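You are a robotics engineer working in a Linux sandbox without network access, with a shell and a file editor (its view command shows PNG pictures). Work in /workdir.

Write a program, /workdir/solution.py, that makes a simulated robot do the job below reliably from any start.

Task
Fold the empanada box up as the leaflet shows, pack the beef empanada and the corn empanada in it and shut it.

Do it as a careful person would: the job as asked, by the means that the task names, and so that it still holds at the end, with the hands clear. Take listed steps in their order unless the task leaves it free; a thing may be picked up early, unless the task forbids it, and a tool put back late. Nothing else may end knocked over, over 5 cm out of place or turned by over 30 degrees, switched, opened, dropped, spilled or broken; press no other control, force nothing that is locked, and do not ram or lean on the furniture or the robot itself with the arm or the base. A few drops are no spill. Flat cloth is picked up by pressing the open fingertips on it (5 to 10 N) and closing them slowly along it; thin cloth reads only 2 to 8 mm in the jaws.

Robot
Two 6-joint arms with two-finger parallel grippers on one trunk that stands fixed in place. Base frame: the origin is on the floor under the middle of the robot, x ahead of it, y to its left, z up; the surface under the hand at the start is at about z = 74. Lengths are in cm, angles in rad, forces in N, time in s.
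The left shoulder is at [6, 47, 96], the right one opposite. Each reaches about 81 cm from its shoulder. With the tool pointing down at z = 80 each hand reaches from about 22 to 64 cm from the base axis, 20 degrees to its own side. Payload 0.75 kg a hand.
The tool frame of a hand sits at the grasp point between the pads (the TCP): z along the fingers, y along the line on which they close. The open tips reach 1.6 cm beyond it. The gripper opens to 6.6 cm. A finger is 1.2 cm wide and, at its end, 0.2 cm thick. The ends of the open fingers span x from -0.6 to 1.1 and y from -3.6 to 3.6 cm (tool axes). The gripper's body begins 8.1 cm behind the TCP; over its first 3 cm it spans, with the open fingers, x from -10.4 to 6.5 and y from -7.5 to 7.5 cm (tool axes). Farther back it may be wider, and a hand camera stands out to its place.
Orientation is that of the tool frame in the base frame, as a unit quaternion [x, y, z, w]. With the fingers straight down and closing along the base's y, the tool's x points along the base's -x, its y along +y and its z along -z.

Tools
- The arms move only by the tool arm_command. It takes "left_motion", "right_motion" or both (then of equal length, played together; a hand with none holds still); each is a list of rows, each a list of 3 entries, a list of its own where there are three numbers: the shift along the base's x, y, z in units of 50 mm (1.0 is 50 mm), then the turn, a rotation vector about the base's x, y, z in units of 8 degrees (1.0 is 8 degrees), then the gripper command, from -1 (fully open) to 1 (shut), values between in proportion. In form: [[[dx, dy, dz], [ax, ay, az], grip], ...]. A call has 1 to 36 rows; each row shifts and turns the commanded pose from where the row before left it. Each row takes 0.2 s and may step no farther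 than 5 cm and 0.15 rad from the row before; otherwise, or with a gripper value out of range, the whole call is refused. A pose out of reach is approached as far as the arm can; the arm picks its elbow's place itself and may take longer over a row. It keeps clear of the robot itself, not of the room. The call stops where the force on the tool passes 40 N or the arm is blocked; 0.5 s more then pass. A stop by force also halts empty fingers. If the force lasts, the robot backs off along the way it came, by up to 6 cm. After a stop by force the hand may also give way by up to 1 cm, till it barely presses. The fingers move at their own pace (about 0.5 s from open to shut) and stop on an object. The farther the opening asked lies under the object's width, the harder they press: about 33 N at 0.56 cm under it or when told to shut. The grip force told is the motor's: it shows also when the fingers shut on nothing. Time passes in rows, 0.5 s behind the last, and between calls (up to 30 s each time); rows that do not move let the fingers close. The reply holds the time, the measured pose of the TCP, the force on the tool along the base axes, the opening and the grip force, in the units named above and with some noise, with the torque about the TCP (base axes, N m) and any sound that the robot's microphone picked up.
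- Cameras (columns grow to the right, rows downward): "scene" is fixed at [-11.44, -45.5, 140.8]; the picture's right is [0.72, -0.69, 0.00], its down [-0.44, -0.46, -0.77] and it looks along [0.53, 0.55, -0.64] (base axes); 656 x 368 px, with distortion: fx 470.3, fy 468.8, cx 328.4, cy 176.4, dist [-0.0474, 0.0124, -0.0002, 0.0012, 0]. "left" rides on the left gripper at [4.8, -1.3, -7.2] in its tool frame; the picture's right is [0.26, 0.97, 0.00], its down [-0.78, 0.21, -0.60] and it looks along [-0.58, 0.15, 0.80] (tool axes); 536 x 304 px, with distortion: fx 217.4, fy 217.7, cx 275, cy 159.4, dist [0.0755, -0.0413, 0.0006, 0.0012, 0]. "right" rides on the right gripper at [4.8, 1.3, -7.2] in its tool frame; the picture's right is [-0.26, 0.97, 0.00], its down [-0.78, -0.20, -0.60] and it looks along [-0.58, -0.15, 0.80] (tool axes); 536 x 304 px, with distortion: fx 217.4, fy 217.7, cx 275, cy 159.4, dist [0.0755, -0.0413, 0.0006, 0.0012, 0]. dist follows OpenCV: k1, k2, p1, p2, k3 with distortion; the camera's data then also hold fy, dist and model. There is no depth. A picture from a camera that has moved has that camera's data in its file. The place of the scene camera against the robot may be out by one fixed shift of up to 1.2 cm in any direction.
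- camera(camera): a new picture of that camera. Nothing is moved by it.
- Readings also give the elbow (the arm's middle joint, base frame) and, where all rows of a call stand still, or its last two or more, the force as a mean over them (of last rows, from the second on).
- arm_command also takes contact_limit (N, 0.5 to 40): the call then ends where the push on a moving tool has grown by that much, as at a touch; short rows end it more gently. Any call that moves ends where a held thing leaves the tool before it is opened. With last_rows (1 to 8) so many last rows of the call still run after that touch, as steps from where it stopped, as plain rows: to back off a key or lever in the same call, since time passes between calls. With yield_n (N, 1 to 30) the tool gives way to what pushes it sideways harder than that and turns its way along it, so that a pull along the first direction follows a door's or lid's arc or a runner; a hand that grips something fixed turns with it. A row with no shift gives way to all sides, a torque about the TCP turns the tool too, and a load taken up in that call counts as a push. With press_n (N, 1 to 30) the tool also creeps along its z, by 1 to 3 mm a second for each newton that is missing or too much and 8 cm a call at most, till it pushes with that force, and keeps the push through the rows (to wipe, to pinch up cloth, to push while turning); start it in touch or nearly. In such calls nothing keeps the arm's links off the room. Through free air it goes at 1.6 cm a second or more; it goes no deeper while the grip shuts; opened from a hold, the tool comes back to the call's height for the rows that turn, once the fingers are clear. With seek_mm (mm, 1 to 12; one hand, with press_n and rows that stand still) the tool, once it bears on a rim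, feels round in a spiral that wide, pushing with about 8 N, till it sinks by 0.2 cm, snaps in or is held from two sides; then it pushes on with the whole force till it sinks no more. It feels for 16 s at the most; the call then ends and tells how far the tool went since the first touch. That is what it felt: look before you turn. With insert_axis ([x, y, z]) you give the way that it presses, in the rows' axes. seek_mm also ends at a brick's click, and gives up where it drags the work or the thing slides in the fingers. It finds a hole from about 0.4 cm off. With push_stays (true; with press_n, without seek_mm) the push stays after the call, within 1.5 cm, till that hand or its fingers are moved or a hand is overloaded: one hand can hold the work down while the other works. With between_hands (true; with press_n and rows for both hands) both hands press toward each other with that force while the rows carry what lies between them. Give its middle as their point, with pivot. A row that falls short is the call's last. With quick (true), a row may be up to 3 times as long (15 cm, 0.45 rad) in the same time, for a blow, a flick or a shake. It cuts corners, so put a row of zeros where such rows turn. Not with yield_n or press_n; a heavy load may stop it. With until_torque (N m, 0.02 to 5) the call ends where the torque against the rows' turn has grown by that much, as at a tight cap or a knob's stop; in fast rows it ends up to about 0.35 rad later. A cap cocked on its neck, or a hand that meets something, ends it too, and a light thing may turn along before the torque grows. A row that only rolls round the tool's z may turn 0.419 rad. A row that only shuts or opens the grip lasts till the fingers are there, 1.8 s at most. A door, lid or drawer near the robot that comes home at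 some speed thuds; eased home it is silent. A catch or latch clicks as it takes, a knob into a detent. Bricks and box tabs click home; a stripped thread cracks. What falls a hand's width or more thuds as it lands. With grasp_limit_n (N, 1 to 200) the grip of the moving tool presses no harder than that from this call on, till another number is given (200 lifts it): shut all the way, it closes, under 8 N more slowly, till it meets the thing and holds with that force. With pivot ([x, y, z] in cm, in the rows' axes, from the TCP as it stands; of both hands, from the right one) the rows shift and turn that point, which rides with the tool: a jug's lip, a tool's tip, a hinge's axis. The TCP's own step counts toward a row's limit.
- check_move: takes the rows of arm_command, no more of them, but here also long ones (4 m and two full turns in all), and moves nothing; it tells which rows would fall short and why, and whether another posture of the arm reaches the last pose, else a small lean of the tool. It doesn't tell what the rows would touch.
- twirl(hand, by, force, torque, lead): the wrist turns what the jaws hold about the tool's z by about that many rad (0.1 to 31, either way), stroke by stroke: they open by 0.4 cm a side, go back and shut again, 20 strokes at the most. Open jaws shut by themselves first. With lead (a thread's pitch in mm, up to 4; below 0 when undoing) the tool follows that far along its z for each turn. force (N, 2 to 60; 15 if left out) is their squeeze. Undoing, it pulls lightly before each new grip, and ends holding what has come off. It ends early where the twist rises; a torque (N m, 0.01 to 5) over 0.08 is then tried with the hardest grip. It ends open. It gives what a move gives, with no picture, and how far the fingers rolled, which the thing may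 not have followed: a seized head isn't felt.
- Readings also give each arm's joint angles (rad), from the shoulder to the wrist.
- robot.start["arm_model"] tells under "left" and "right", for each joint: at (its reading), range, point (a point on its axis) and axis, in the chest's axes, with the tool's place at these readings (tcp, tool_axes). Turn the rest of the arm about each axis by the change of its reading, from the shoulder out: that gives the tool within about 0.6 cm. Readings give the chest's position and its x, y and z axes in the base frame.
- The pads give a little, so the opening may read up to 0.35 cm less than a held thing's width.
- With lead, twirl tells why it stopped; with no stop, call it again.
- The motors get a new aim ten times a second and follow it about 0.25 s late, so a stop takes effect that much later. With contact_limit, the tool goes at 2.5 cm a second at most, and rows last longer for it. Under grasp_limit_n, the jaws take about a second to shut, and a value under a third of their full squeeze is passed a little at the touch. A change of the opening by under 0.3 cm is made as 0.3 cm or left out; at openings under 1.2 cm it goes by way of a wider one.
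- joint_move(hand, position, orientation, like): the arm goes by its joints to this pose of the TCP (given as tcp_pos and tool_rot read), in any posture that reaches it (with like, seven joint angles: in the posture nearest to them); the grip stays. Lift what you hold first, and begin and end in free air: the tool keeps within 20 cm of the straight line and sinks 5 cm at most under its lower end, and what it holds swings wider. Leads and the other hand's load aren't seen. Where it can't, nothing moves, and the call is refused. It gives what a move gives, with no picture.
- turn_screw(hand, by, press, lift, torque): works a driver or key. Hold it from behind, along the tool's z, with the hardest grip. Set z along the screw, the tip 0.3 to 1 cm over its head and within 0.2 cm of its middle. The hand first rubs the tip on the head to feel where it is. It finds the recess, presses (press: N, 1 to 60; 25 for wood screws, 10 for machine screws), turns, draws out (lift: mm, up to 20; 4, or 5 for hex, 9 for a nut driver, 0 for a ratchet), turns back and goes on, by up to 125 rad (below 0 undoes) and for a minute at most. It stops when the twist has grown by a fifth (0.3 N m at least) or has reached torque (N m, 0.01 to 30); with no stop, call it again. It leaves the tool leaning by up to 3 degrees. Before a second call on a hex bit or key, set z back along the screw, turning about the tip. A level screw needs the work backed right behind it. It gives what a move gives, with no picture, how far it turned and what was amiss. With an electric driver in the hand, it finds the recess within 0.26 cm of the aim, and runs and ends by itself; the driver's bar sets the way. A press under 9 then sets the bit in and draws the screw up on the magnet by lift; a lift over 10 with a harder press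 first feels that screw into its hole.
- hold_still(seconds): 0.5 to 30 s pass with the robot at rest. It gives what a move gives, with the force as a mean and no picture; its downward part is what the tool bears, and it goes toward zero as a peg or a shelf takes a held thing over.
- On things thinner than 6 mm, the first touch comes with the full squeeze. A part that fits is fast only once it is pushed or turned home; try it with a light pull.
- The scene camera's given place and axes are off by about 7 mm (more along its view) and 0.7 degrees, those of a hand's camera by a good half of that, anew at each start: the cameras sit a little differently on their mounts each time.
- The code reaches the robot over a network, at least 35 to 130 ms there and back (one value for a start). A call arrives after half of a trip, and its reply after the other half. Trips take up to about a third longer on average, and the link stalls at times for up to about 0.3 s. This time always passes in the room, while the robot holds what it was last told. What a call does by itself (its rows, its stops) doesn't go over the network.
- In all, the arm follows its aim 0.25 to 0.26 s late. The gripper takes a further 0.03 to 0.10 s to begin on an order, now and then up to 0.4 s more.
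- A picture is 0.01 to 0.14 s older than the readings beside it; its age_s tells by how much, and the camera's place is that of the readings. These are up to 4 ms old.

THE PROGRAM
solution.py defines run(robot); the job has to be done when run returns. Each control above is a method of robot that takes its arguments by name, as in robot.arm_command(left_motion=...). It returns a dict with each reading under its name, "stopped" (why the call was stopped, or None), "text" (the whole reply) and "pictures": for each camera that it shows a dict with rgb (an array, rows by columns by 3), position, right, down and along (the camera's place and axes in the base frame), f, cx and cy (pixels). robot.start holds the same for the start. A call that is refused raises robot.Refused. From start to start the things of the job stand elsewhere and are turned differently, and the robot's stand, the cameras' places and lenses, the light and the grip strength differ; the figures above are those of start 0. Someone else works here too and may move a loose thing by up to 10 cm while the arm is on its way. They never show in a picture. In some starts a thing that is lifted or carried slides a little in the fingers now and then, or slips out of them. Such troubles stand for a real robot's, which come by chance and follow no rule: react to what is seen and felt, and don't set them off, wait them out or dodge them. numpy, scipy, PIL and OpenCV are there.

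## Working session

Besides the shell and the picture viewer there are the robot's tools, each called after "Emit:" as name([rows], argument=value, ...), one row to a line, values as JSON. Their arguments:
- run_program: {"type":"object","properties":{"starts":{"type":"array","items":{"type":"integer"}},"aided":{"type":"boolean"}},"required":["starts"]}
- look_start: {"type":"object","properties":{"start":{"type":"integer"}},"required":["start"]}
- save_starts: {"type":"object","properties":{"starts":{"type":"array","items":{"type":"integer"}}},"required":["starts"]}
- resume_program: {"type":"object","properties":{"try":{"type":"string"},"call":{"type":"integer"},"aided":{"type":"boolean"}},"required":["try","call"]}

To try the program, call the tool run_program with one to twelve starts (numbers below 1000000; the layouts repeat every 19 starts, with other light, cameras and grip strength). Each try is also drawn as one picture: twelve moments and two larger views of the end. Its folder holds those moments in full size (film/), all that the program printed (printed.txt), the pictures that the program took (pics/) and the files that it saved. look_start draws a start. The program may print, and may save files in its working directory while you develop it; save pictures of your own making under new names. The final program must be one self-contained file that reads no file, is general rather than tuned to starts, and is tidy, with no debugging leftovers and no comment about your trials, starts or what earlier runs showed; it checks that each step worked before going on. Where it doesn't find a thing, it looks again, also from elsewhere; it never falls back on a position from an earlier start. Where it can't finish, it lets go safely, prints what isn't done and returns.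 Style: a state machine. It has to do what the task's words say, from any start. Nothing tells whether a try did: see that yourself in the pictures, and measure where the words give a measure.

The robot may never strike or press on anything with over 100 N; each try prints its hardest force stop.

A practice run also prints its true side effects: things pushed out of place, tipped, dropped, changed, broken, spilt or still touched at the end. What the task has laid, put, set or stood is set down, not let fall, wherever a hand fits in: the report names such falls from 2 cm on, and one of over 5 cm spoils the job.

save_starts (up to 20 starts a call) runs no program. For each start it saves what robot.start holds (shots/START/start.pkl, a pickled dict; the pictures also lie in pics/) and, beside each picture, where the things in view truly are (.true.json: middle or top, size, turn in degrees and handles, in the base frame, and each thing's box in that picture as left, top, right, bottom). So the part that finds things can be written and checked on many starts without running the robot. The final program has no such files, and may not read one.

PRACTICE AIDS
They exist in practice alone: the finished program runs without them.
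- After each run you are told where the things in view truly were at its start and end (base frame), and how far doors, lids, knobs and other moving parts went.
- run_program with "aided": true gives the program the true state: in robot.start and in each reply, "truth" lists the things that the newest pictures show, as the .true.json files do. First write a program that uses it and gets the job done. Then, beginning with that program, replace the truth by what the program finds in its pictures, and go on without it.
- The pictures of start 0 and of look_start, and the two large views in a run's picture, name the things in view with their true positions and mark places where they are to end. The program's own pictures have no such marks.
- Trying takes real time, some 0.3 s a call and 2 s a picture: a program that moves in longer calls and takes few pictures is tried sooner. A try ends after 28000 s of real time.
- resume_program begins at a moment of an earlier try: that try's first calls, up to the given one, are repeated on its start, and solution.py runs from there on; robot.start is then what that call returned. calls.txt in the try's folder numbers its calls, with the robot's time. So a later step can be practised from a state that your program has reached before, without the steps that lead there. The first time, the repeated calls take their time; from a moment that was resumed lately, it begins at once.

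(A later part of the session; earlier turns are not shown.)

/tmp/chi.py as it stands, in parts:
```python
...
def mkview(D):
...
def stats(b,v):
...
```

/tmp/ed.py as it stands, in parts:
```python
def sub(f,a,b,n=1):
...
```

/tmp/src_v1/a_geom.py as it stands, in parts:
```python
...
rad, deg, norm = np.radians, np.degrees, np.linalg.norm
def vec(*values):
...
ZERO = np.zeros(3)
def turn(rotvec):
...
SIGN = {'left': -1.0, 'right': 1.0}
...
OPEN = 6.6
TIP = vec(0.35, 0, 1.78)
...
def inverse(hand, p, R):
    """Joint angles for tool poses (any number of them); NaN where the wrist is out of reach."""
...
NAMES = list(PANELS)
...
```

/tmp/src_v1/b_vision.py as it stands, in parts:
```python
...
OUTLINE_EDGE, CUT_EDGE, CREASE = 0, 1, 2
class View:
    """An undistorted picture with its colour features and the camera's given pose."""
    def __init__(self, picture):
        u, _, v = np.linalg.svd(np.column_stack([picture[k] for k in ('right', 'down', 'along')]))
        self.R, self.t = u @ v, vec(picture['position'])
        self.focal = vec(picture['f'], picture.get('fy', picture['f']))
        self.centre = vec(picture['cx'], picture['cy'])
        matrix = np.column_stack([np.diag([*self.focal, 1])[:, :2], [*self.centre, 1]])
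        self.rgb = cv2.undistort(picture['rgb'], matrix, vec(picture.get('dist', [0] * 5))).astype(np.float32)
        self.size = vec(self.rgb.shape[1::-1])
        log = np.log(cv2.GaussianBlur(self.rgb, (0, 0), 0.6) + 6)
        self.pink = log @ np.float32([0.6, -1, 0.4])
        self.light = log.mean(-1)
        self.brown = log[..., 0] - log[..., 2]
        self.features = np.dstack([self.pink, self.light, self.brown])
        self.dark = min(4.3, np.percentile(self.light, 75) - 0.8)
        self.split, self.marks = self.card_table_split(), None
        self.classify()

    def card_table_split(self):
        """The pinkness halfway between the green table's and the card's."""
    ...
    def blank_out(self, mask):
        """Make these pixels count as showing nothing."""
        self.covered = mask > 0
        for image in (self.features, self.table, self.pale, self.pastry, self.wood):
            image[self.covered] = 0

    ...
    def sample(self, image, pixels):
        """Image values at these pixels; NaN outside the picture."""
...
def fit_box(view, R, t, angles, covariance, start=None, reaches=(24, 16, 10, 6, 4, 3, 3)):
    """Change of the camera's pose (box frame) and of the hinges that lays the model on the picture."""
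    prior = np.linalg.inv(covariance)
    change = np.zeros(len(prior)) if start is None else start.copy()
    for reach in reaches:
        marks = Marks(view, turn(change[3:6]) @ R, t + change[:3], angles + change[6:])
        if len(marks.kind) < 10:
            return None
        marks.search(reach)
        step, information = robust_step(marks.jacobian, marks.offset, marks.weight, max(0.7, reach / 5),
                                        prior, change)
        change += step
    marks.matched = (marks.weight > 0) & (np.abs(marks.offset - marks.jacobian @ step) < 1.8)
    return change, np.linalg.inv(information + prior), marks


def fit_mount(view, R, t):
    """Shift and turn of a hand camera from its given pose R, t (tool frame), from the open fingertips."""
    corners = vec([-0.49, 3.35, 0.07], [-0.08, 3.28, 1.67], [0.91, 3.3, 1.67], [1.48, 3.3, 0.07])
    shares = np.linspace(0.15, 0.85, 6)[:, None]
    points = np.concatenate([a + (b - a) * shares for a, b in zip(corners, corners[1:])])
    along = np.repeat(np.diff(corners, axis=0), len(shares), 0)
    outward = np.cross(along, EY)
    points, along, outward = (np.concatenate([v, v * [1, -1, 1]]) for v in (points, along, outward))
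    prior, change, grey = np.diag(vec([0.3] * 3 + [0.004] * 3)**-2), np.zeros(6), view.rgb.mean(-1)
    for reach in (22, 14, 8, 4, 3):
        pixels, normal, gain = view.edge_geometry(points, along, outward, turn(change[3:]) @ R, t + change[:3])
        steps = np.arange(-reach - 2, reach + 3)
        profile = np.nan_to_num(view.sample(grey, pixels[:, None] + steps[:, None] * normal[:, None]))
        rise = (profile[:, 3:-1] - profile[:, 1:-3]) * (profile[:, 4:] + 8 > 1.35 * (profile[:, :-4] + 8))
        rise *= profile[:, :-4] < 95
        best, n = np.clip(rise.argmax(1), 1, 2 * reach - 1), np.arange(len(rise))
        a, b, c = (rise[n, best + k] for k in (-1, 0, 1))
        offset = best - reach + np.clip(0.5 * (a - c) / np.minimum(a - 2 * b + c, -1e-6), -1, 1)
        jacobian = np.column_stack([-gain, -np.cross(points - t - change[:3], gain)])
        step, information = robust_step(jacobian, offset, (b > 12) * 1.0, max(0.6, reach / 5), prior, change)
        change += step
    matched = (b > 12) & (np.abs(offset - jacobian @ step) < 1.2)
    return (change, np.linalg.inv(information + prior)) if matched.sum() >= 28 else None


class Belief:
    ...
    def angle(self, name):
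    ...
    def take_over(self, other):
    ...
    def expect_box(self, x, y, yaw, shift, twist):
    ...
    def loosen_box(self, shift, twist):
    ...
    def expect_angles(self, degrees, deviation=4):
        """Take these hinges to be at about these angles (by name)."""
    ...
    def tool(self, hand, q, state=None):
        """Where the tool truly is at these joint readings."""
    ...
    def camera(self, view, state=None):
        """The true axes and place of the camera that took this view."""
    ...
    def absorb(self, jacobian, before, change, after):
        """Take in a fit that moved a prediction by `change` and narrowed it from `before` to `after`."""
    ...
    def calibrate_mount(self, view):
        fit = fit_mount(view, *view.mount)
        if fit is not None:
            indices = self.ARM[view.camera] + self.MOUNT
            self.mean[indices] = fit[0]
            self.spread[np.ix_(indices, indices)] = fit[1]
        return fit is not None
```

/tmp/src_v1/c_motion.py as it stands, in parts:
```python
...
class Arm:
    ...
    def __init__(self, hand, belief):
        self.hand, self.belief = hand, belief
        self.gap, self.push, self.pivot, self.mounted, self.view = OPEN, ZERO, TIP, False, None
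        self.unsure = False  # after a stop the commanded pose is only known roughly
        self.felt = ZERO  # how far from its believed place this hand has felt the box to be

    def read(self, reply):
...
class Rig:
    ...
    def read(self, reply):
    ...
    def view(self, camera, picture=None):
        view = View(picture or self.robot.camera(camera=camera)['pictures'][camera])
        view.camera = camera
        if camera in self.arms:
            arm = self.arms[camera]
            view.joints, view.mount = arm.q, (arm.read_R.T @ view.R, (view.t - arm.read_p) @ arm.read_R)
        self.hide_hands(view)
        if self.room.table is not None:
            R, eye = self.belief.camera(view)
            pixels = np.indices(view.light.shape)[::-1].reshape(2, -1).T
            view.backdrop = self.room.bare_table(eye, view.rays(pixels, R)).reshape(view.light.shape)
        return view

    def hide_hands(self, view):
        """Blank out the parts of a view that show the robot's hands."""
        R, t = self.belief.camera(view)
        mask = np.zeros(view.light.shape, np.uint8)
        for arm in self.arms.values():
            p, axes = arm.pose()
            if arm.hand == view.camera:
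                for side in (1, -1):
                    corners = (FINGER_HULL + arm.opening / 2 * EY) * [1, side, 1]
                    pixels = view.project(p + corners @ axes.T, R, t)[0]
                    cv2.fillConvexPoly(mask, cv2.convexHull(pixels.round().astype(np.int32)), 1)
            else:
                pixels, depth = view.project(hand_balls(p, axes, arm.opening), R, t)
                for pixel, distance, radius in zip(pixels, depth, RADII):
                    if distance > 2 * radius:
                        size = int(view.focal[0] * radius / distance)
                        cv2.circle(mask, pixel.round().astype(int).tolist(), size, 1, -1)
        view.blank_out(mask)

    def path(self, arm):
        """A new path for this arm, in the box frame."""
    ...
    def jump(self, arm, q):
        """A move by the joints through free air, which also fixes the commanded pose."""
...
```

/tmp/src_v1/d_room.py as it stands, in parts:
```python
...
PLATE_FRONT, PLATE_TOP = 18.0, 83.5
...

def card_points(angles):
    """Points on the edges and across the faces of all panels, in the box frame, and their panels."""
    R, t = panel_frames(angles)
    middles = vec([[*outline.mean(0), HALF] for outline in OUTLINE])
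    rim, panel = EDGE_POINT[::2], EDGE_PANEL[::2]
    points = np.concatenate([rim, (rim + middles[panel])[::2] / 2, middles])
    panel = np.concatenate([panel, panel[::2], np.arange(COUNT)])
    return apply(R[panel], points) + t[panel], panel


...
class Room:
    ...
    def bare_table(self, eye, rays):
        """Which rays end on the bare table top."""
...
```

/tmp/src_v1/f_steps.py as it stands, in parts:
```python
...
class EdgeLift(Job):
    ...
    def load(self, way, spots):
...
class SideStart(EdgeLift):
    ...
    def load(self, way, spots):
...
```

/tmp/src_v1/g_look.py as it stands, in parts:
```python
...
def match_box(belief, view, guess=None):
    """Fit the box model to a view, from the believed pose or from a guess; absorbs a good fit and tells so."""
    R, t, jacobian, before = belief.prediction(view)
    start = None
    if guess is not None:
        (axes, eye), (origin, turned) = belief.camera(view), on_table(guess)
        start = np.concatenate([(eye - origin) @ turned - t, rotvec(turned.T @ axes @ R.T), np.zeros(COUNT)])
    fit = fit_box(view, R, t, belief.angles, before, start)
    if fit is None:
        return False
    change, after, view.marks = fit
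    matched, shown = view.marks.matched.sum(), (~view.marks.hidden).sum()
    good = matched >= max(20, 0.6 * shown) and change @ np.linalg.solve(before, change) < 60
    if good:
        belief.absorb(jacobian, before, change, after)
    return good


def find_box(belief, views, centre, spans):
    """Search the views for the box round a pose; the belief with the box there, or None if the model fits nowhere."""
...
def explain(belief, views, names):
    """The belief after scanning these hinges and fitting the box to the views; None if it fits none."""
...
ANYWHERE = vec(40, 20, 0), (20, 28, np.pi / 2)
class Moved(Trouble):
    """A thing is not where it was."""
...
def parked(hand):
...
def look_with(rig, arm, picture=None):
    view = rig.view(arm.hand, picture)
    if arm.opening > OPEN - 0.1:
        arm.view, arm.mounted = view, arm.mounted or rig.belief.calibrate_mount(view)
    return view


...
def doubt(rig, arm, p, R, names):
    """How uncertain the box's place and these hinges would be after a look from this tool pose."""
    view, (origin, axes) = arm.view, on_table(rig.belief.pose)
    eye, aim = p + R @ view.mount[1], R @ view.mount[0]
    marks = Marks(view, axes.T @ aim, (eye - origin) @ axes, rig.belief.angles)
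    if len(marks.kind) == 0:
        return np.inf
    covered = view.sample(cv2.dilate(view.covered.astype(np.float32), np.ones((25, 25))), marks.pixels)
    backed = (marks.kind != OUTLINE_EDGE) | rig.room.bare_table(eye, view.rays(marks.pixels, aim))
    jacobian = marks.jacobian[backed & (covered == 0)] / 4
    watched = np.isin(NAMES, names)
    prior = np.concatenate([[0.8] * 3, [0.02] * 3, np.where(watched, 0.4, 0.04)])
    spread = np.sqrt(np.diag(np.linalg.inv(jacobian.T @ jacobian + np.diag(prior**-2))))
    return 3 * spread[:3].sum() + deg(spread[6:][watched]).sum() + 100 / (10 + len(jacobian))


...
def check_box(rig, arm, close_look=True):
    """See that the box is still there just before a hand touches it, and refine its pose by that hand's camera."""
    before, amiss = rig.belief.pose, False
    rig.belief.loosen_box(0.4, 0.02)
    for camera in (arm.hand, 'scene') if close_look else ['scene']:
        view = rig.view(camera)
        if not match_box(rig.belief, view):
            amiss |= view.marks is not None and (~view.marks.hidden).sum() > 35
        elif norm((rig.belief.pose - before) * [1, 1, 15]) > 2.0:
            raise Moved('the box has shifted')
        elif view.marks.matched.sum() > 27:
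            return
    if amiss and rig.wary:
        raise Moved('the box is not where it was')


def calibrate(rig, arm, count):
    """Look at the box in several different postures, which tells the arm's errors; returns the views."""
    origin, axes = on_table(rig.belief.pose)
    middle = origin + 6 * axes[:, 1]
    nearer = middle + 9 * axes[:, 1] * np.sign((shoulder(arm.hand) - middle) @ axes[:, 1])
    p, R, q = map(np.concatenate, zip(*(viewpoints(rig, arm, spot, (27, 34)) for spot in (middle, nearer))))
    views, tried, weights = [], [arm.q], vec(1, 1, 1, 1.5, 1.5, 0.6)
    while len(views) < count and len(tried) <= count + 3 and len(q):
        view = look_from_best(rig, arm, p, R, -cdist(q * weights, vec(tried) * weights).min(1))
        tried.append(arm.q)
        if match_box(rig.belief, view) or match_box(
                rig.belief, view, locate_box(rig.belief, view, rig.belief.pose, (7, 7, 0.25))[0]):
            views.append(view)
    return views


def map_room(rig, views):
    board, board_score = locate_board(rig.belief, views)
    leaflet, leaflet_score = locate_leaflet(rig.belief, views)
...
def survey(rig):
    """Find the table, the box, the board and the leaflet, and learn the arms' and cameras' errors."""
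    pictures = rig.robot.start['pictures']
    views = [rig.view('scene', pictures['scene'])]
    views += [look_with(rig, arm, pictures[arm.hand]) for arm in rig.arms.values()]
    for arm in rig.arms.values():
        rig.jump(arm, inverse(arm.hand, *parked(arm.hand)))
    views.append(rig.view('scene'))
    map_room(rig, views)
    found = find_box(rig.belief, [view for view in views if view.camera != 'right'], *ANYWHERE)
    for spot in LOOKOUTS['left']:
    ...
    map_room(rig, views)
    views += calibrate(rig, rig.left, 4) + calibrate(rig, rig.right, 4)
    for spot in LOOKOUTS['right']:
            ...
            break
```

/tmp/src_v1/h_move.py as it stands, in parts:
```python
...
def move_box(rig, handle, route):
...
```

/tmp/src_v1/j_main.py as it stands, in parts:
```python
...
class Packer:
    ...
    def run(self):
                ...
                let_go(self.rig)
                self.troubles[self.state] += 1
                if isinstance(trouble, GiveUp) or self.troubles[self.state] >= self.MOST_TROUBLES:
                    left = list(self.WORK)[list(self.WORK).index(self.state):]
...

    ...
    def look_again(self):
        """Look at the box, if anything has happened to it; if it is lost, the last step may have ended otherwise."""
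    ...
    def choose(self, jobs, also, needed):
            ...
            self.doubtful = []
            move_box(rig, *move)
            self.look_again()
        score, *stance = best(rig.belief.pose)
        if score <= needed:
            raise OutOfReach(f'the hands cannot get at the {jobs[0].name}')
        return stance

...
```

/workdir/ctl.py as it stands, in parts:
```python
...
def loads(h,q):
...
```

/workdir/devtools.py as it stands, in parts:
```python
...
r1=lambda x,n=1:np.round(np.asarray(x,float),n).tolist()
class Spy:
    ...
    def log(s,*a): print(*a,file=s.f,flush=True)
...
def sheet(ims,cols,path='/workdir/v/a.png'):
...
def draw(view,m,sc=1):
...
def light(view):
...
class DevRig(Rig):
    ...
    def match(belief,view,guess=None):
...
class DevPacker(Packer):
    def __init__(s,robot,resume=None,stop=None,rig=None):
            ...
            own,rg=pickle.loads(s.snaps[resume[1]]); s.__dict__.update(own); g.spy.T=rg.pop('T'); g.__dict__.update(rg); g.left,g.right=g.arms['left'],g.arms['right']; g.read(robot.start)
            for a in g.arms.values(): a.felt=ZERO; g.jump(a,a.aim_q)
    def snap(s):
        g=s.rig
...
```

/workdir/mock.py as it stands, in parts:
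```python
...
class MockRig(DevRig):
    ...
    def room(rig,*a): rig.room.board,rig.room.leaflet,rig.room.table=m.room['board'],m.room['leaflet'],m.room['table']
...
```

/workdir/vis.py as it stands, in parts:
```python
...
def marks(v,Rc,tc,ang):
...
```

View /workdir/v/a.png

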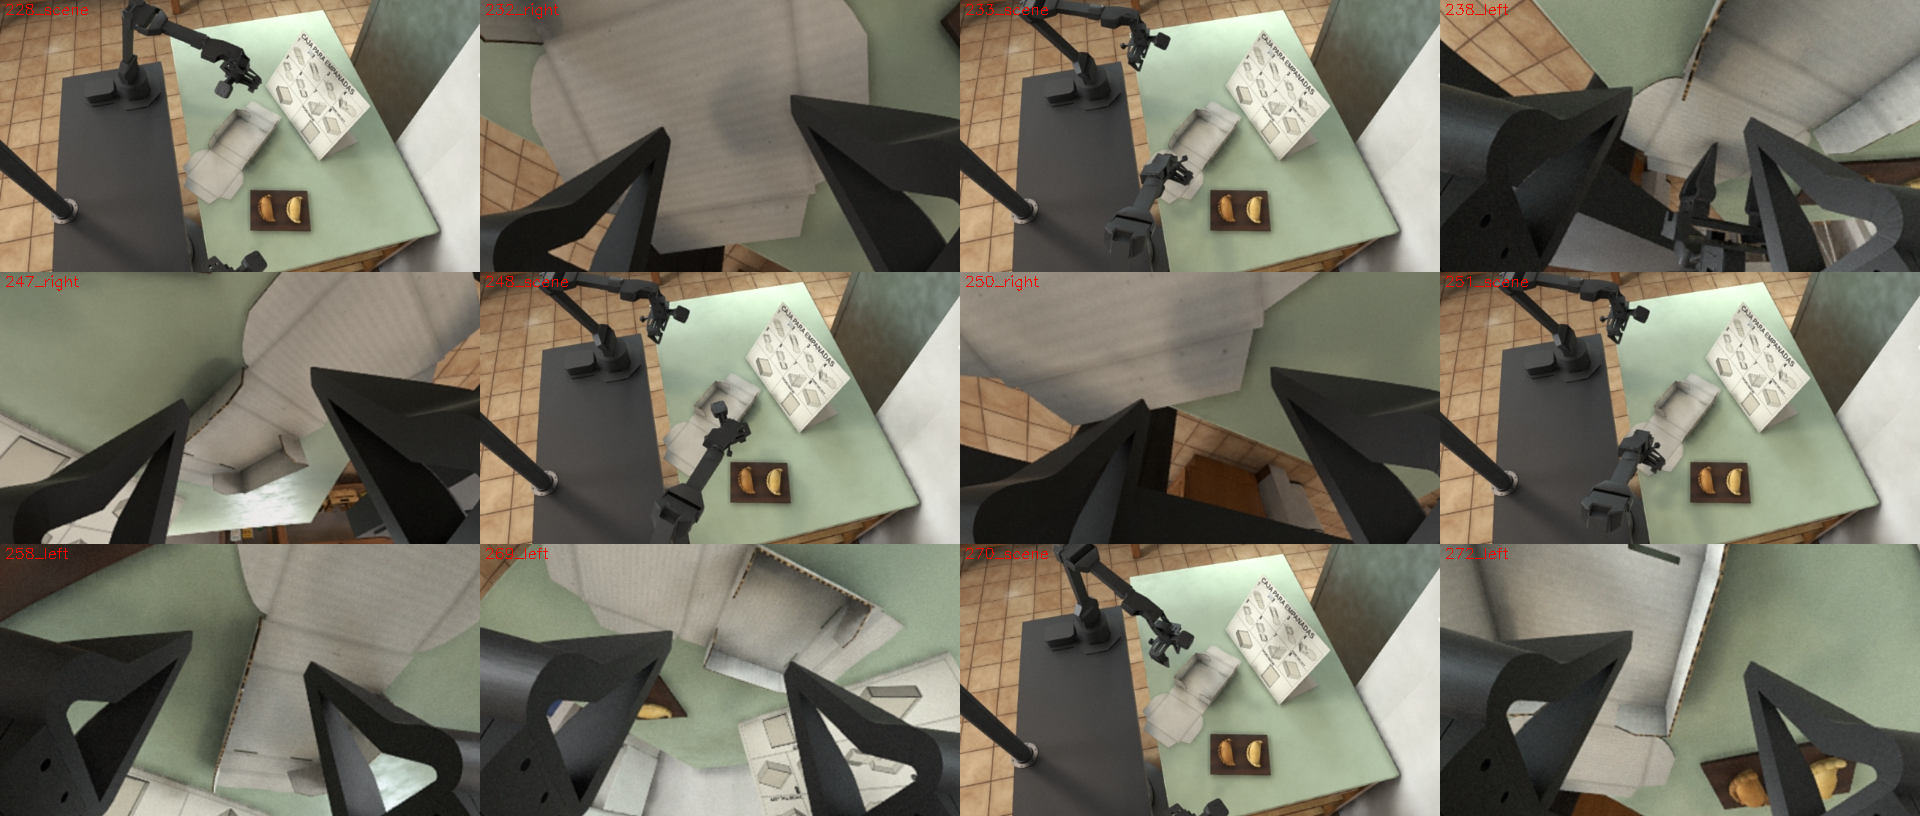

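```bash
cd /workdir && cat > /tmp/h36f.py <<'E'
import sys; sys.path.insert(0,'/tmp')
from chi import *
snaps=pickle.load(open(glob.glob('/workdir/runs/076_start36*')[0]+'/snaps.pkl','rb'))
rg=pickle.loads(snaps[159])[1]; b=rg['belief']; b00=copy.deepcopy(b)
d=glob.glob('/workdir/runs/075_start36*')[0]
def load_view(n,b,other=None):
    h=n.split('_')[1]; j=json.load(open(f'{d}/pics/{n}.json')); j['rgb']=cv2.imread(f'{d}/pics/{n}.png')[:,:,::-1]; v=View(j)
    hands={k:(inverse(k,*parked(k)),OPEN) for k in SIGN}; q=mount=None
    if other: hands.update(other)
    if h!='scene':
        mount=mR,mt=rg['arms'][h].view.mount; R=v.R@mR.T; p=v.t-R@mt; q=inverse(h,p,R); hands[h]=(q,OPEN)
    return mkview(dict(belief=b,room=rg['room'],hands=hands,camera=h,pic=j,joints=q,mount=mount))[1]
b.expect_angles({n:0 for n in NAMES}); b.expect_angles({'side+':80,'side-':80,'front ear+':72,'back ear+':88})
v=load_view('228_scene',b); f=find_box(b,[v],*ANYWHERE); b.take_over(f); print(b.pose)
ims=[]; qh=vec(.88,.46,2.11,1.56,.38,-.51)
for n in ['227_left','228_scene','232_right','233_scene','238_left','247_right','248_scene','250_right']:
    if not os.path.exists(f'{d}/pics/{n}.png'): continue
    v=load_view(n,b,{'right':(vec(1.13,.83,1.23,-.16,.82,-2.68),OPEN)} if n in('233_scene','238_left') else None); b.loosen_box(*((0.8,0.04) if n in('227_left','247_right') else (0.4,0.02)))
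    if n=='247_right':
        for ear in ('front ear-','back ear-'):
          for k in range(3):
            t=copy.deepcopy(b); t.expect_angles({ear:72 if 'front' in ear else 88}); t.mean[t.BOX[:2]]+=np.random.randn(2)*0.5*(k>0)
            if k==0: print(ear,'plain',r1(stats(copy.deepcopy(t),v)))
            f=explain(t,[v],[ear]); print(ear,f and (r1(f.pose,2),f.angle(ear),r1(f.tool('right',qh)[0]-b00.tool('right',qh)[0])))
            if k==0: ims.append(draw(v,v.marks))
    t=copy.deepcopy(b); r=stats(t,v)
    if r[0]: b.take_over(t)
    print(n,r1(r),r1(b.pose,2),'hover shift',r1(b.tool('right',qh)[0]-b00.tool('right',qh)[0]))
    ims.append(draw(v,v.marks))
sheet([cv2.resize(i,(536,304)) for i in ims],3)
E
python3 /tmp/h36f.py
```

```text
[45.03384349 20.56391755  2.3063697 ]
227_left [1.0, 2.5, 0.1, 0.0, 259.0, 325.0] [45.32, 20.76, 2.31] hover shift [-0.0, 0.0, 0.0]
228_scene [1.0, 0.8, 0.1, 0.0, 328.0, 392.0] [45.24, 20.71, 2.31] hover shift [-0.0, 0.0, 0.0]
232_right [1.0, 1.3, 0.5, 0.1, 85.0, 106.0] [45.16, 20.76, 2.31] hover shift [0.0, 0.0, 0.0]
233_scene [1.0, 0.7, 0.0, 0.0, 272.0, 292.0] [45.14, 20.71, 2.31] hover shift [0.0, -0.0, 0.0]
238_left [1.0, 0.8, 0.1, 0.0, 117.0, 167.0] [45.36, 20.59, 2.31] hover shift [0.0, 0.0, 0.0]
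front ear- plain [1.0, 2.2, 0.7, 0.1, 159.0, 219.0]
front ear- ([45.32, 20.65, 2.3], np.float64(66.0), [0.0, -0.1, -0.0])
front ear- ([45.38, 20.69, 2.3], np.float64(66.0), [0.0, -0.1, -0.0])
front ear- ([45.32, 20.69, 2.3], np.float64(66.0), [0.0, -0.1, -0.0])
back ear- plain [1.0, 1.8, 0.8, 0.1, 147.0, 212.0]
back ear- ([45.32, 20.65, 2.3], np.float64(-0.53402548384361), [0.0, -0.1, -0.0])
back ear- ([45.34, 20.77, 2.3], np.float64(-0.5307201505769058), [0.0, -0.0, 0.0])
back ear- ([45.35, 20.69, 2.3], np.float64(-0.5322320775355693), [0.0, -0.1, -0.0])
247_right [1.0, 2.2, 0.7, 0.1, 161.0, 220.0] [45.32, 20.65, 2.3] hover shift [0.0, -0.1, -0.0]
248_scene [1.0, 0.4, 0.0, 0.0, 221.0, 269.0] [45.26, 20.55, 2.31] hover shift [0.0, -0.1, -0.0]
250_right [1.0, 0.5, 0.2, 0.0, 48.0, 60.0] [45.24, 20.53, 2.31] hover shift [-0.0, -0.1, -0.0]
```

View /workdir/v/a.png

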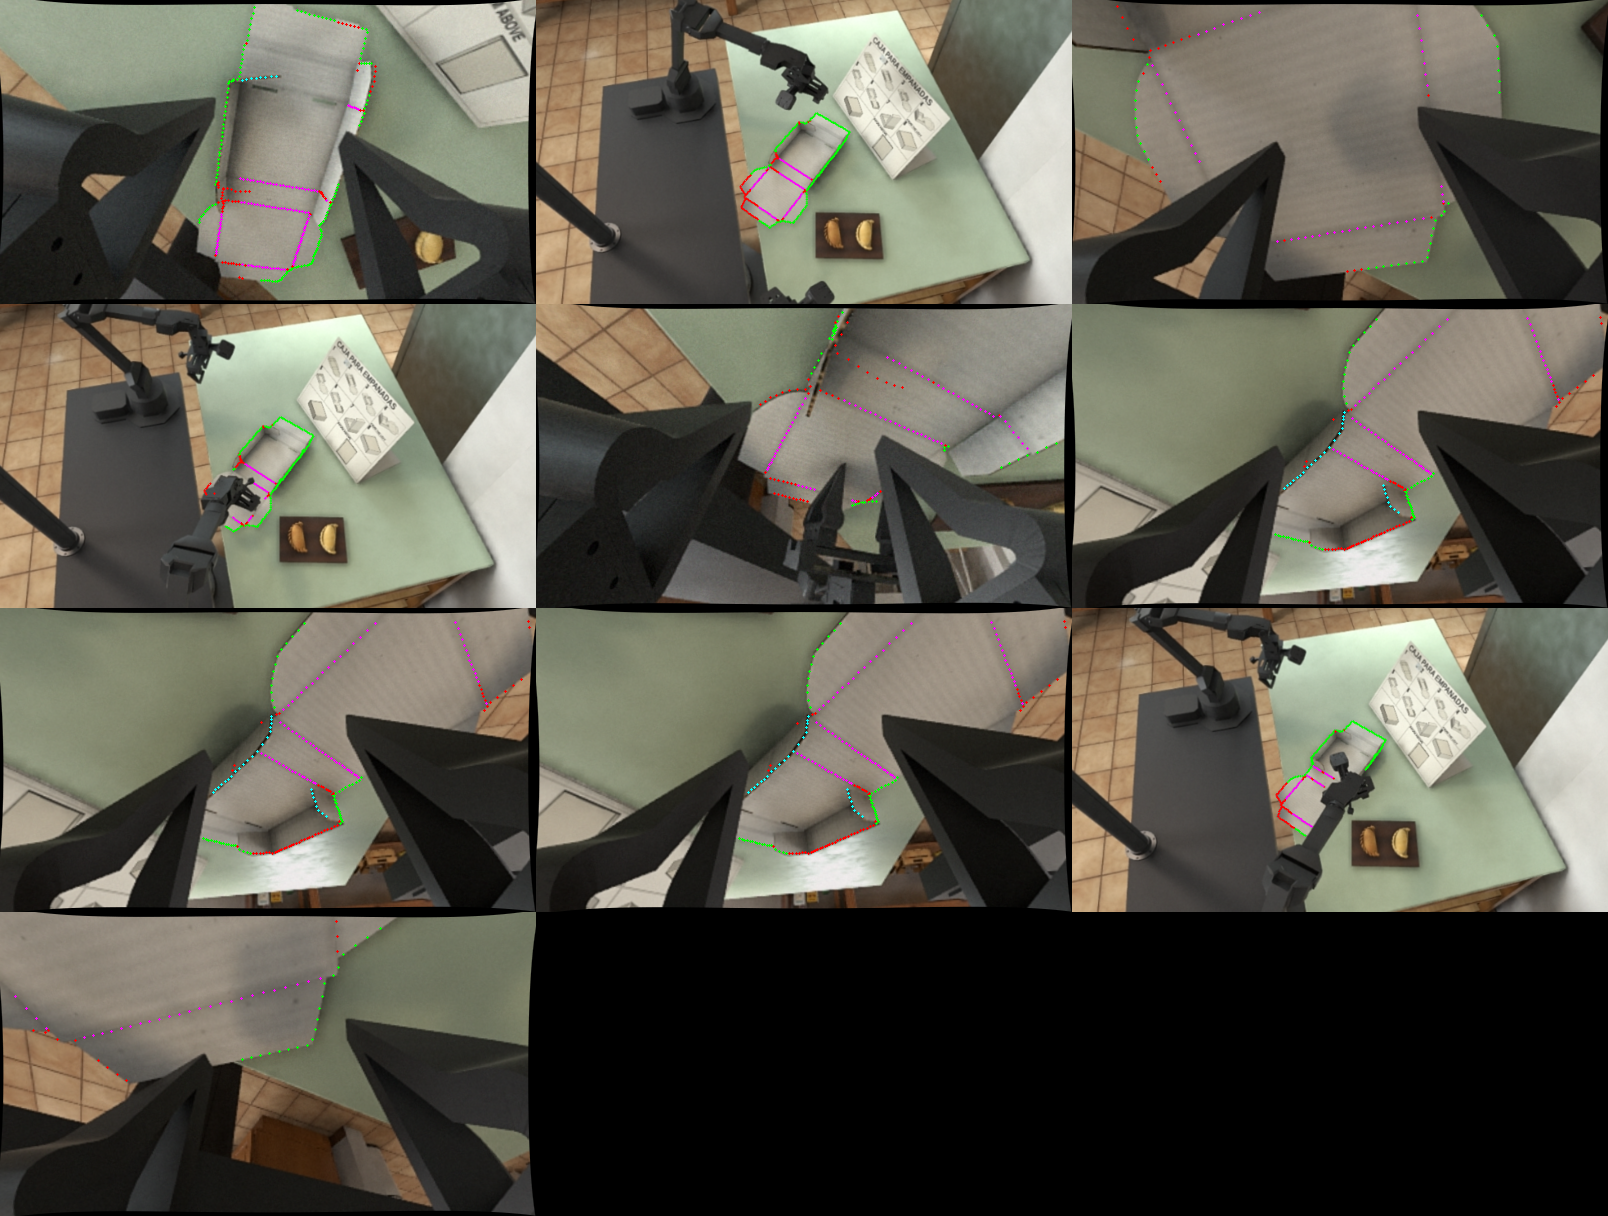

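```bash
cd /workdir && cat > /tmp/h36g.py <<'E'
import sys; sys.path.insert(0,'/tmp')
from chi import *
snaps=pickle.load(open(glob.glob('/workdir/runs/076_start36*')[0]+'/snaps.pkl','rb'))
rg=pickle.loads(snaps[159])[1]
def mountfit(f,h):
    j=json.load(open(f)); j['rgb']=cv2.imread(f[:-4]+'png')[:,:,::-1]; v=View(j)
    return fit_mount(v,*rg['arms'][h].view.mount)
d=glob.glob('/workdir/runs/075_start36*')[0]
for n in ('000','022','247','429'):
    r=mountfit(f'{d}/pics/{n}_right.json','right'); print(n,r and r1(r[0],3))
for k in sorted(snaps)[:6]:
    g=pickle.loads(snaps[k])[1]; print(k,g['arms']['right'].mounted,np.linalg.eigvalsh(g['belief'].spread).min())
for d in sorted(glob.glob('/workdir/runs/07[45]_*')):
    o=[]
    for h in SIGN:
        fs=sorted(glob.glob(f'{d}/pics/*_{h}.json'))[:4]
        o.append(h[0]+':'+''.join('+' if mountfit(f,h) else '-' for f in fs))
    print(d.split('/')[-1],*o)
E
python3 /tmp/h36g.py
```

```text
000 None
022 None
247 [0.498, 0.128, 0.014, -0.002, 0.001, 0.002]
429 None
0 False 1e-06
17 False 2.5373442427925843e-08
55 False 1.4587629234851037e-08
79 False 1.0777137628662116e-08
114 False 7.5289391413363e-09
141 False 6.18885420531519e-09
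074_start19 l:---- r:++++
074_start20 l:++++ r:-+++
074_start22 l:++++ r:+-++
074_start24 l:++++ r:-+++
074_start25 l:++++ r:++++
074_start28 l:++++ r:-+++
074_start29 l:++++ r:++++
074_start31 l:++++ r:+-++
075_start21 l:+-++ r:+-++
075_start23 l:+++- r:+---
075_start30 l:++++ r:+++-
075_start32 l:++++ r:++++
075_start33 l:++++ r:++++
075_start36 l:++++ r:--+-
075_start37 l:++++ r:-+++
075_start45 l:++++ r:++++
```

```bash
cd /workdir
python3 - <<'E'
import sys; sys.path.insert(0,'/workdir')
from devtools import *
for d in sorted(glob.glob('/workdir/runs/07[16]_*')+glob.glob('/workdir/runs/066_*')):
    snaps=pickle.load(open(d+'/snaps.pkl','rb')); o={}
    for k in sorted(snaps)[1:]:
        g=pickle.loads(snaps[k])[1]
        for h in SIGN:
            if g['arms'][h].mounted and h not in o: o[h]=k
    bad=[k for k in sorted(snaps) if np.linalg.eigvalsh(pickle.loads(snaps[k])[1]['belief'].spread).min()<0]
    print(d.split('/')[-1],o,'first',sorted(snaps)[1],'nonPSD',bad[:2])
    L=open(d+'/log.txt').read().split('\n')
    for i,l in enumerate(L):
        if 'CHECK_BOX' in l:
            for p in L[i-2:i]:
                m=re.match(r'\s+\d+ fit \w ok \S+ d\[(.*?), (.*?)\],(.*)',p)
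                if m and norm([float(m[1]),float(m[2]),rad(float(m[3]))*15])>0.85: print('   ',p.strip(),'|',l[:60])
E
```

```text
066_start11 {'left': 28, 'right': 28} first 28 nonPSD []
066_start13 {'left': 31, 'right': 31} first 31 nonPSD [31, 71]
066_start14 {'left': 29, 'right': 29} first 29 nonPSD []
066_start17 {'left': 18, 'right': 18} first 18 nonPSD [18, 63]
    188 fit r ok 121/146 d[-0.36, 0.92],-0.4 | 188 CHECK_BOX err[0.2, 1.5],-0.8  | 44.4,22.2,129  cpu0
    193 fit l ok 132/157 d[0.23, -0.85],0.2 | 193 CHECK_BOX err[0.4, 0.7],-0.6  | 44.4,22.2,129  cpu0
066_start2 {'left': 27, 'right': 27} first 27 nonPSD []
066_start3 {'left': 21, 'right': 21} first 21 nonPSD []
066_start4 {'left': 31, 'right': 31} first 31 nonPSD []
066_start7 {'left': 27, 'right': 27} first 27 nonPSD []
071_start11 {'left': 26, 'right': 26} first 26 nonPSD []
071_start13 {'left': 31, 'right': 31} first 31 nonPSD [31, 80]
071_start15 {'left': 29, 'right': 29} first 29 nonPSD []
    438 fit r ok 158/259 d[0.3, 0.8],-0.2 | 438 CHECK_BOX err[-0.1, 0.1],-0.1  | 39.2,25.4,179  cpu0
071_start16 {'left': 28, 'right': 28} first 28 nonPSD []
071_start17 {'left': 18, 'right': 18} first 18 nonPSD [18, 56]
    357 fit l ok 43/42 d[-0.74, -0.54],-0.1 | 357 CHECK_BOX err[0.4, 0.6],0.2 T~84(93) I~96(86) L~43(48) F
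    375 fit l ok 71/79 d[0.21, -1.02],0.9 | 375 CHECK_BOX err[0.5, 0.9],0.2 T~84(93) I~96(86) Fl~90(41) 
071_start18 {'left': 27, 'right': 27} first 27 nonPSD [27, 59]
071_start4 {'left': 31, 'right': 31} first 31 nonPSD []
071_start8 {'left': 27, 'right': 27} first 27 nonPSD []
076_start22 {'left': 19, 'right': 19} first 19 nonPSD []
    413 fit l ok 54/75 d[-0.12, -1.39],0.2 | 413 CHECK_BOX err[0.1, -1.4],0.4 L~53(44) Ef+~72(78) Ef-~72(
076_start29 {'left': 30, 'right': 30} first 30 nonPSD []
076_start32 {'left': 31, 'right': 31} first 31 nonPSD []
076_start33 {'left': 33, 'right': 33} first 33 nonPSD []
076_start36 {'left': 17} first 17 nonPSD []
076_start37 {'left': 29, 'right': 29} first 29 nonPSD []
```

```bash
cd /workdir && python3 - <<'E'
import sys; sys.path.insert(0,'/tmp')
from ed import sub
# 1 the mount fit is a measurement
sub('b_vision.py','''def fit_mount(view, R, t):
    """Shift and turn of a hand camera from its given pose R, t (tool frame), from the open fingertips."""''','''def fit_mount(view, R, t, covariance):
    """Shift and turn of a hand camera from its believed pose R, t (tool frame), from the open fingertips."""''')
sub('b_vision.py','''    prior, change, grey = np.diag(vec([0.3] * 3 + [0.004] * 3)**-2), np.zeros(6), view.rgb.mean(-1)''','''    prior, change, grey = np.linalg.inv(covariance), np.zeros(6), view.rgb.mean(-1)''')
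sub('b_vision.py','''        fit = fit_mount(view, *view.mount)
        if fit is not None:
            indices = self.ARM[view.camera] + self.MOUNT
            self.mean[indices] = fit[0]
            self.spread[np.ix_(indices, indices)] = fit[1]
        return fit is not None''','''        """Learn where a hand's camera sits from the fingertips in its view; tells whether they were found."""
        indices = self.ARM[view.camera] + self.MOUNT
        mount, before = self.mean[indices], self.spread[np.ix_(indices, indices)]
        fit = fit_mount(view, turn(mount[3:]) @ view.mount[0], view.mount[1] + mount[:3], before)
        if fit is not None:
            self.absorb(np.eye(len(self.mean))[indices], before, *fit)
        return fit is not None''')
sub('c_motion.py','''            view.joints, view.mount = arm.q, (arm.read_R.T @ view.R, (view.t - arm.read_p) @ arm.read_R)
        self.hide_hands(view)
        if self.room.table is not None:
            R, eye = self.belief.camera(view)
            pixels = np.indices(view.light.shape)[::-1].reshape(2, -1).T
            view.backdrop = self.room.bare_table(eye, view.rays(pixels, R)).reshape(view.light.shape)
        return view

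    def hide_hands(self, view):
        """Blank out the parts of a view that show the robot's hands."""
        R, t = self.belief.camera(view)
        mask = np.zeros(view.light.shape, np.uint8)
''','''            view.joints, view.mount = arm.q, (arm.read_R.T @ view.R, (view.t - arm.read_p) @ arm.read_R)
            if arm.opening > OPEN - 0.1 and not arm.mounted:
                arm.mounted = self.belief.calibrate_mount(view)
        (R, eye), shape = self.belief.camera(view), view.light.shape
        rays = view.rays(np.indices(shape)[::-1].reshape(2, -1).T, R)
        view.blank_out(self.hands_in(view) | behind_plate(eye, rays).reshape(shape))
        if self.room.table is not None:
            view.backdrop = self.room.bare_table(eye, rays).reshape(shape).astype(np.float32)
        return view

    def hands_in(self, view):
        """The pixels of a view that show the robot's hands."""
        R, t = self.belief.camera(view)
        mask = np.zeros(view.light.shape, np.uint8)
''')
sub('c_motion.py','''        view.blank_out(mask)

    def path''','''        return mask > 0

    def path''')
sub('b_vision.py','''        self.covered = mask > 0
''','''        self.covered = mask
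''')
sub('b_vision.py','''        self.split, self.marks = self.card_table_split(), None
''','''        self.split, self.marks, self.backdrop = self.card_table_split(), None, np.ones_like(self.light)
''')
sub('b_vision.py','''    marks.matched = (marks.weight > 0) & (np.abs(marks.offset - marks.jacobian @ step) < 1.8)
''','''    marks.matched = (marks.weight > 0) & (np.abs(marks.offset - marks.jacobian @ step) < 1.8)
    backed = (marks.kind != OUTLINE_EDGE) | (view.sample(view.backdrop, marks.pixels + 4 * marks.normal) > 0.5)
    marks.shown = marks.matched | backed & ~marks.hidden  # an outline shows only against the table
''')
sub('d_room.py','''def card_points(angles):''','''def behind_plate(eye, rays):
    """Which rays from a camera over the robot's plate end on that."""
    x = eye[0] + rays[:, 0] * (PLATE_TOP - eye[2]) / np.minimum(rays[:, 2], -1e-3)
    return (x < PLATE_FRONT) & (eye[0] < PLATE_FRONT)


def card_points(angles):''')
sub('g_look.py','''    matched, shown = view.marks.matched.sum(), (~view.marks.hidden).sum()
    good = matched >= max(20, 0.6 * shown) and change @ np.linalg.solve(before, change) < 60
''','''    good = (view.marks.matched.sum() >= max(20, 0.6 * view.marks.shown.sum())
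            and change @ np.linalg.solve(before, change) < 60)
''')
sub('g_look.py','''    if arm.opening > OPEN - 0.1:
        arm.view, arm.mounted = view, arm.mounted or rig.belief.calibrate_mount(view)
    return view''','''    if arm.opening > OPEN - 0.1:
        arm.view = view
    return view''')
sub('g_look.py','''    covered = view.sample(cv2.dilate(view.covered.astype(np.float32), np.ones((25, 25))), marks.pixels)
    backed = (marks.kind != OUTLINE_EDGE) | rig.room.bare_table(eye, view.rays(marks.pixels, aim))
    jacobian = marks.jacobian[backed & (covered == 0)] / 4
''','''    covered = view.sample(cv2.dilate(view.hands.astype(np.float32), np.ones((25, 25))), marks.pixels)
    rays = view.rays(marks.pixels, aim)
    backed = (marks.kind != OUTLINE_EDGE) | rig.room.bare_table(eye, rays)
    jacobian = marks.jacobian[backed & (covered == 0) & ~behind_plate(eye, rays)] / 4
''')
sub('c_motion.py','''        view.blank_out(self.hands_in(view) | behind_plate(eye, rays).reshape(shape))
''','''        view.hands = self.hands_in(view)
        view.blank_out(view.hands | behind_plate(eye, rays).reshape(shape))
''')
E
grep -n "covered\|backdrop\|\.hidden" src/*.py devtools.py mock.py | cut -c1-170
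```

```text
src/b_vision.py:25:        self.split, self.marks, self.backdrop = self.card_table_split(), None, np.ones_like(self.light)
src/b_vision.py:58:        self.covered = mask
src/b_vision.py:60:            image[self.covered] = 0
src/b_vision.py:158:        self.hidden = hidden[:, reach + 1]
src/b_vision.py:185:    backed = (marks.kind != OUTLINE_EDGE) | (view.sample(view.backdrop, marks.pixels + 4 * marks.normal) > 0.5)
src/b_vision.py:186:    marks.shown = marks.matched | backed & ~marks.hidden  # an outline shows only against the table
src/c_motion.py:145:            view.backdrop = self.room.bare_table(eye, rays).reshape(shape).astype(np.float32)
src/g_look.py:51:        covered = [first_panel(frames, a, (p - a)[None])[0][0] >= 0 for a, p in zip(above, outside)]
src/g_look.py:52:        outside = outside[~np.array(covered)]
src/g_look.py:117:    covered = np.zeros(view.pale.shape, np.uint8)
src/g_look.py:120:        cv2.fillConvexPoly(covered, (8 * pixels).round().astype(np.int32), 1, shift=3)
src/g_look.py:121:    area = (view.pale * view.backdrop - view.table)[covered > 0].sum() * (norm(t) / view.focal[0])**2
src/g_look.py:126:    edges = marks.weight * np.exp(-(marks.offset / 3)**2) - 0.25 * ~marks.hidden
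src/g_look.py:236:    covered = view.sample(cv2.dilate(view.hands.astype(np.float32), np.ones((25, 25))), marks.pixels)
src/g_look.py:239:    jacobian = marks.jacobian[backed & (covered == 0) & ~behind_plate(eye, rays)] / 4
src/g_look.py:288:            amiss |= view.marks is not None and (~view.marks.hidden).sum() > 35
src/i_pack.py:137:        shown = view.sample(view.covered.astype(np.float32), pixels) == 0
devtools.py:34:        for uv,k,ok,h in zip(m.pixels,m.kind,m.matched,m.hidden):
devtools.py:39:    v=View.__new__(View); v.__dict__.update({k:view.__dict__[k] for k in ('R','t','focal','centre','size','covered','mount','camera','joints')}); return v
devtools.py:81:        g.log(' ',view.n,'fit',view.camera[0],'ok' if ok else 'BAD',f'{m.matched.sum()}/{(~m.hidden).sum()}' if m is not None else '',f'd{r1(d[:2],2)},{deg
```

```bash
cd /workdir && python3 - <<'E'
import sys; sys.path.insert(0,'/tmp')
from ed import sub
sub('g_look.py','''    """See that the box is still there just before a hand touches it, and refine its pose by that hand's camera."""
    before, amiss = rig.belief.pose, False
    rig.belief.loosen_box(0.4, 0.02)
    for camera in (arm.hand, 'scene') if close_look else ['scene']:
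        view = rig.view(camera)
        if not match_box(rig.belief, view):
            amiss |= view.marks is not None and (~view.marks.hidden).sum() > 35
        elif norm((rig.belief.pose - before) * [1, 1, 15]) > 2.0:
            raise Moved('the box has shifted')
        elif view.marks.matched.sum() > 27:
            return
    if amiss and rig.wary:
        raise Moved('the box is not where it was')


def calibrate(rig, arm, count):
    """Look at the box in several different postures, which tells the arm's errors; returns the views."""
''','''    """See that the box is still there just before a hand touches it, and refine its pose by that hand's camera.

    From close by one edge may be taken for another, so a larger shift is left for the scene camera to decide.
    """
    belief, before, amiss = rig.belief, rig.belief.pose, False
    belief.loosen_box(0.4, 0.02)
    for camera in (arm.hand, 'scene') if close_look else ['scene']:
        view, trial = rig.view(camera), copy.deepcopy(belief)
        if not match_box(trial, view):
            amiss |= view.marks is not None and view.marks.shown.sum() > 35
            continue
        shift = norm((trial.pose - before) * [1, 1, 15])
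        if shift > 2.0:
            belief.expect_box(*trial.pose, 0.8, 0.04)
            raise Moved('the box has shifted')
        if shift > 1.0 and camera != 'scene':
            amiss = True
            continue
        belief.take_over(trial)
        if view.marks.matched.sum() > 27:
            return
    if amiss and rig.wary:
        raise Moved('the box is not where it was')


def calibrate(rig, arm, count=4):
    """Look at the box in several different postures, which tells the arm's errors; returns the views."""
''')
sub('g_look.py','''            views.append(view)
    return views


def map_room''','''            views.append(view)
    arm.calibrated = len(tried) > 2
    return views


def map_room''')
sub('g_look.py','calibrate(rig, rig.left, 4) + calibrate(rig, rig.right, 4)','calibrate(rig, rig.left) + calibrate(rig, rig.right)')
sub('c_motion.py','''        self.gap, self.push, self.pivot, self.mounted, self.view = OPEN, ZERO, TIP, False, None
''','''        self.gap, self.push, self.pivot = OPEN, ZERO, TIP
        self.mounted, self.calibrated, self.view = False, False, None
''')
sub('j_main.py','''            move_box(rig, *move)
            self.look_again()
''','''            move_box(rig, *move)
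            self.look_again()
            for arm in rig.arms.values():
                if not arm.calibrated:  # the box was too far away for it
                    calibrate(rig, arm)
''')
sub('j_main.py','''                self.troubles[self.state] += 1
''','''                self.troubles[self.state] += 0.5 if isinstance(trouble, Moved) else 1
''')
s=open('devtools.py').read()
s=s.replace("'size','covered','mount'","'size','hands','mount'").replace("{(~m.hidden).sum()}","{m.shown.sum()}").replace("zip(m.pixels,m.kind,m.matched,m.hidden)","zip(m.pixels,m.kind,m.matched,~m.shown)")
s=s.replace("for a in g.arms.values(): a.felt=ZERO; g.jump(a,a.aim_q)","for a in g.arms.values():\n                a.felt=ZERO; a.calibrated=True; a.view.__dict__.setdefault('hands',a.view.__dict__.get('covered')); g.jump(a,a.aim_q)")
open('devtools.py','w').write(s)
E
grep -n "mounted" src/*.py mock.py | cut -c1-150; sed -n '/^def calibrate/,/^def map_room/p' src/g_look.py; cat mock.py | head -60
```

```text
src/c_motion.py:57:        self.mounted, self.calibrated, self.view = False, False, None
src/c_motion.py:139:            if arm.opening > OPEN - 0.1 and not arm.mounted:
src/c_motion.py:140:                arm.mounted = self.belief.calibrate_mount(view)
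def calibrate(rig, arm, count=4):
    """Look at the box in several different postures, which tells the arm's errors; returns the views."""
    origin, axes = on_table(rig.belief.pose)
    middle = origin + 6 * axes[:, 1]
    nearer = middle + 9 * axes[:, 1] * np.sign((shoulder(arm.hand) - middle) @ axes[:, 1])
    p, R, q = map(np.concatenate, zip(*(viewpoints(rig, arm, spot, (27, 34)) for spot in (middle, nearer))))
    views, tried, weights = [], [arm.q], vec(1, 1, 1, 1.5, 1.5, 0.6)
    while len(views) < count and len(tried) <= count + 3 and len(q):
        view = look_from_best(rig, arm, p, R, -cdist(q * weights, vec(tried) * weights).min(1))
        tried.append(arm.q)
        if match_box(rig.belief, view) or match_box(
                rig.belief, view, locate_box(rig.belief, view, rig.belief.pose, (7, 7, 0.25))[0]):
            views.append(view)
    arm.calibrated = len(tried) > 2
    return views


def map_room(rig, views):
"kinematic stand-in for the robot with perfect seeing, to test planning: python3 mock.py START..."
import sys,os,runpy,copy,traceback; sys.path.insert(0,'/workdir')
from devtools import *
import devtools,vis0
class Mock:
    class Refused(Exception): pass
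    def __init__(s,i):
        s.start=pickle.load(open(f'/workdir/shots/{i}/start.pkl','rb')); s.th={t['name']:t for t in vis0.startthings(i)}; s.room=pickle.load(open(f'/workdir/v/room{i}.pkl','rb'))
        s.start['truth']=[]; s.r={k:v for k,v in s.start.items() if k!='pictures'}; s.r['text']='heard: click'
        s.c={h:(vec(s.r[h+'_tcp_pos']),Rotation.from_quat(s.r[h+'_tool_rot']).as_matrix()) for h in SIGN}; s.rows=0; s.calls=0; s.pics=0; s.lim=200
        s.loose=[vec(*s.th[n]['centre'][:2],rad(s.th[n]['yaw'])) for n in ('beef empanada','corn empanada')]; s.packed=[]
    def reply(s):
        s.calls+=1; s.r['time_s']=s.rows*0.2
        for h,(p,R) in s.c.items():
            s.r[h+'_tcp_pos']=p.tolist(); s.r[h+'_tool_rot']=Rotation.from_matrix(R).as_quat().tolist(); s.r[h+'_joint angles']=np.insert(inverse(h,p,R),2,0).tolist()
        return dict(s.r)
    def arm_command(s,**k):
        s.lim=k.get('grasp_limit_n',s.lim)
        for h in SIGN:
            rows=k.get(h+'_motion') or []; assert len(rows)<=36
            for d,w,g in rows:
                assert norm(d)<=1 and norm(w)*rad(8)<=0.15 and -1<=g<=1,(d,w,g)
                s.c[h]=(s.c[h][0]+5*vec(d),turn(vec(w)*rad(8))@s.c[h][1]); s.r[h+'_opening']=max(0.3 if s.lim>10 else 4.2,3.3*(1-g)); s.rows+=1
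        return s.reply()
    def hold_still(s,seconds): s.rows+=5*seconds; return s.reply()
    def joint_move(s,hand,position,orientation,like): s.c[hand]=(vec(position),Rotation.from_quat(orientation).as_matrix()); return s.reply()
    def camera(s,camera): s.pics+=1; return dict(s.reply(),pictures={camera:None})
class MockRig(DevRig):
    def view(s,camera,picture=None):
        if picture is not None: s.__dict__.setdefault('first',{})[camera]=Rig.view(s,camera,picture)
        else: s.robot.camera(camera=camera)
        v=copy.copy(s.first[camera]); v.n=0; v.marks=types.SimpleNamespace(matched=np.ones(99,bool),hidden=np.zeros(99,bool))
        if camera in s.arms: a=s.arms[camera]; v.t=a.read_p+a.read_R@v.mount[1]
        return v
SET=Pack.set_down
def patch(m):
    def find(belief,*a): belief.expect_box(*m.room['box'],1,.1); return belief
    def room(rig,*a): rig.room.board,rig.room.leaflet,rig.room.table=m.room['board'],m.room['leaflet'],m.room['table']
    def down(s,rig,arm,way,frame,pose):
        SET(s,rig,arm,way,frame,pose)
        if pose==s.place: m.loose=[p for p in m.loose if norm((p-s.pastry)[:2])>1]; m.packed.append(vec(way[3]*3.2,0.6,0))
    ORIG['match_box']=lambda *a:True; S.explain=lambda b,*a:b; S.find_box=find; S.map_room=room; Belief.calibrate_mount=lambda *a:True; S.locate_board=lambda *a:(m.room['board'],1)
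    ORIG['find_pastries']=lambda rig,v:m.loose+[vec(*placed(rig.belief.pose,p[None])[0,:2],rig.belief.pose[2]+np.pi/2) for p in m.packed]; Pack.set_down=down; Pack.check_place=lambda *a:0
if __name__=='__main__':
  for i in sys.argv[1:]:
    os.makedirs(f'/tmp/mock/{i}',exist_ok=True); os.chdir(f'/tmp/mock/{i}'); m=Mock(int(i)); patch(m); t=time.time(); out=sys.stdout; sys.stdout=open('printed.txt','w')
    p=drive(m,rig=MockRig,stop=lambda p:sum(p.troubles.values())>=2); sys.stdout=out
    L=open('log.txt').read().split('\n')
    print(i,p.state,f'{m.rows*0.2:.0f}s {m.calls}c {m.pics}p cpu{time.time()-t:.0f}',' '.join('M' if l[:4]=='MOVE' else l[:90] if l[0]=='!' else l.split()[1][:2]+re.search(r' (\d\.\d)\d (.)',l).expand(r'\2\1') for l in L if l[:4] in('MOVE','JOB ') or l[:2]=='!!'),flush=True)
```

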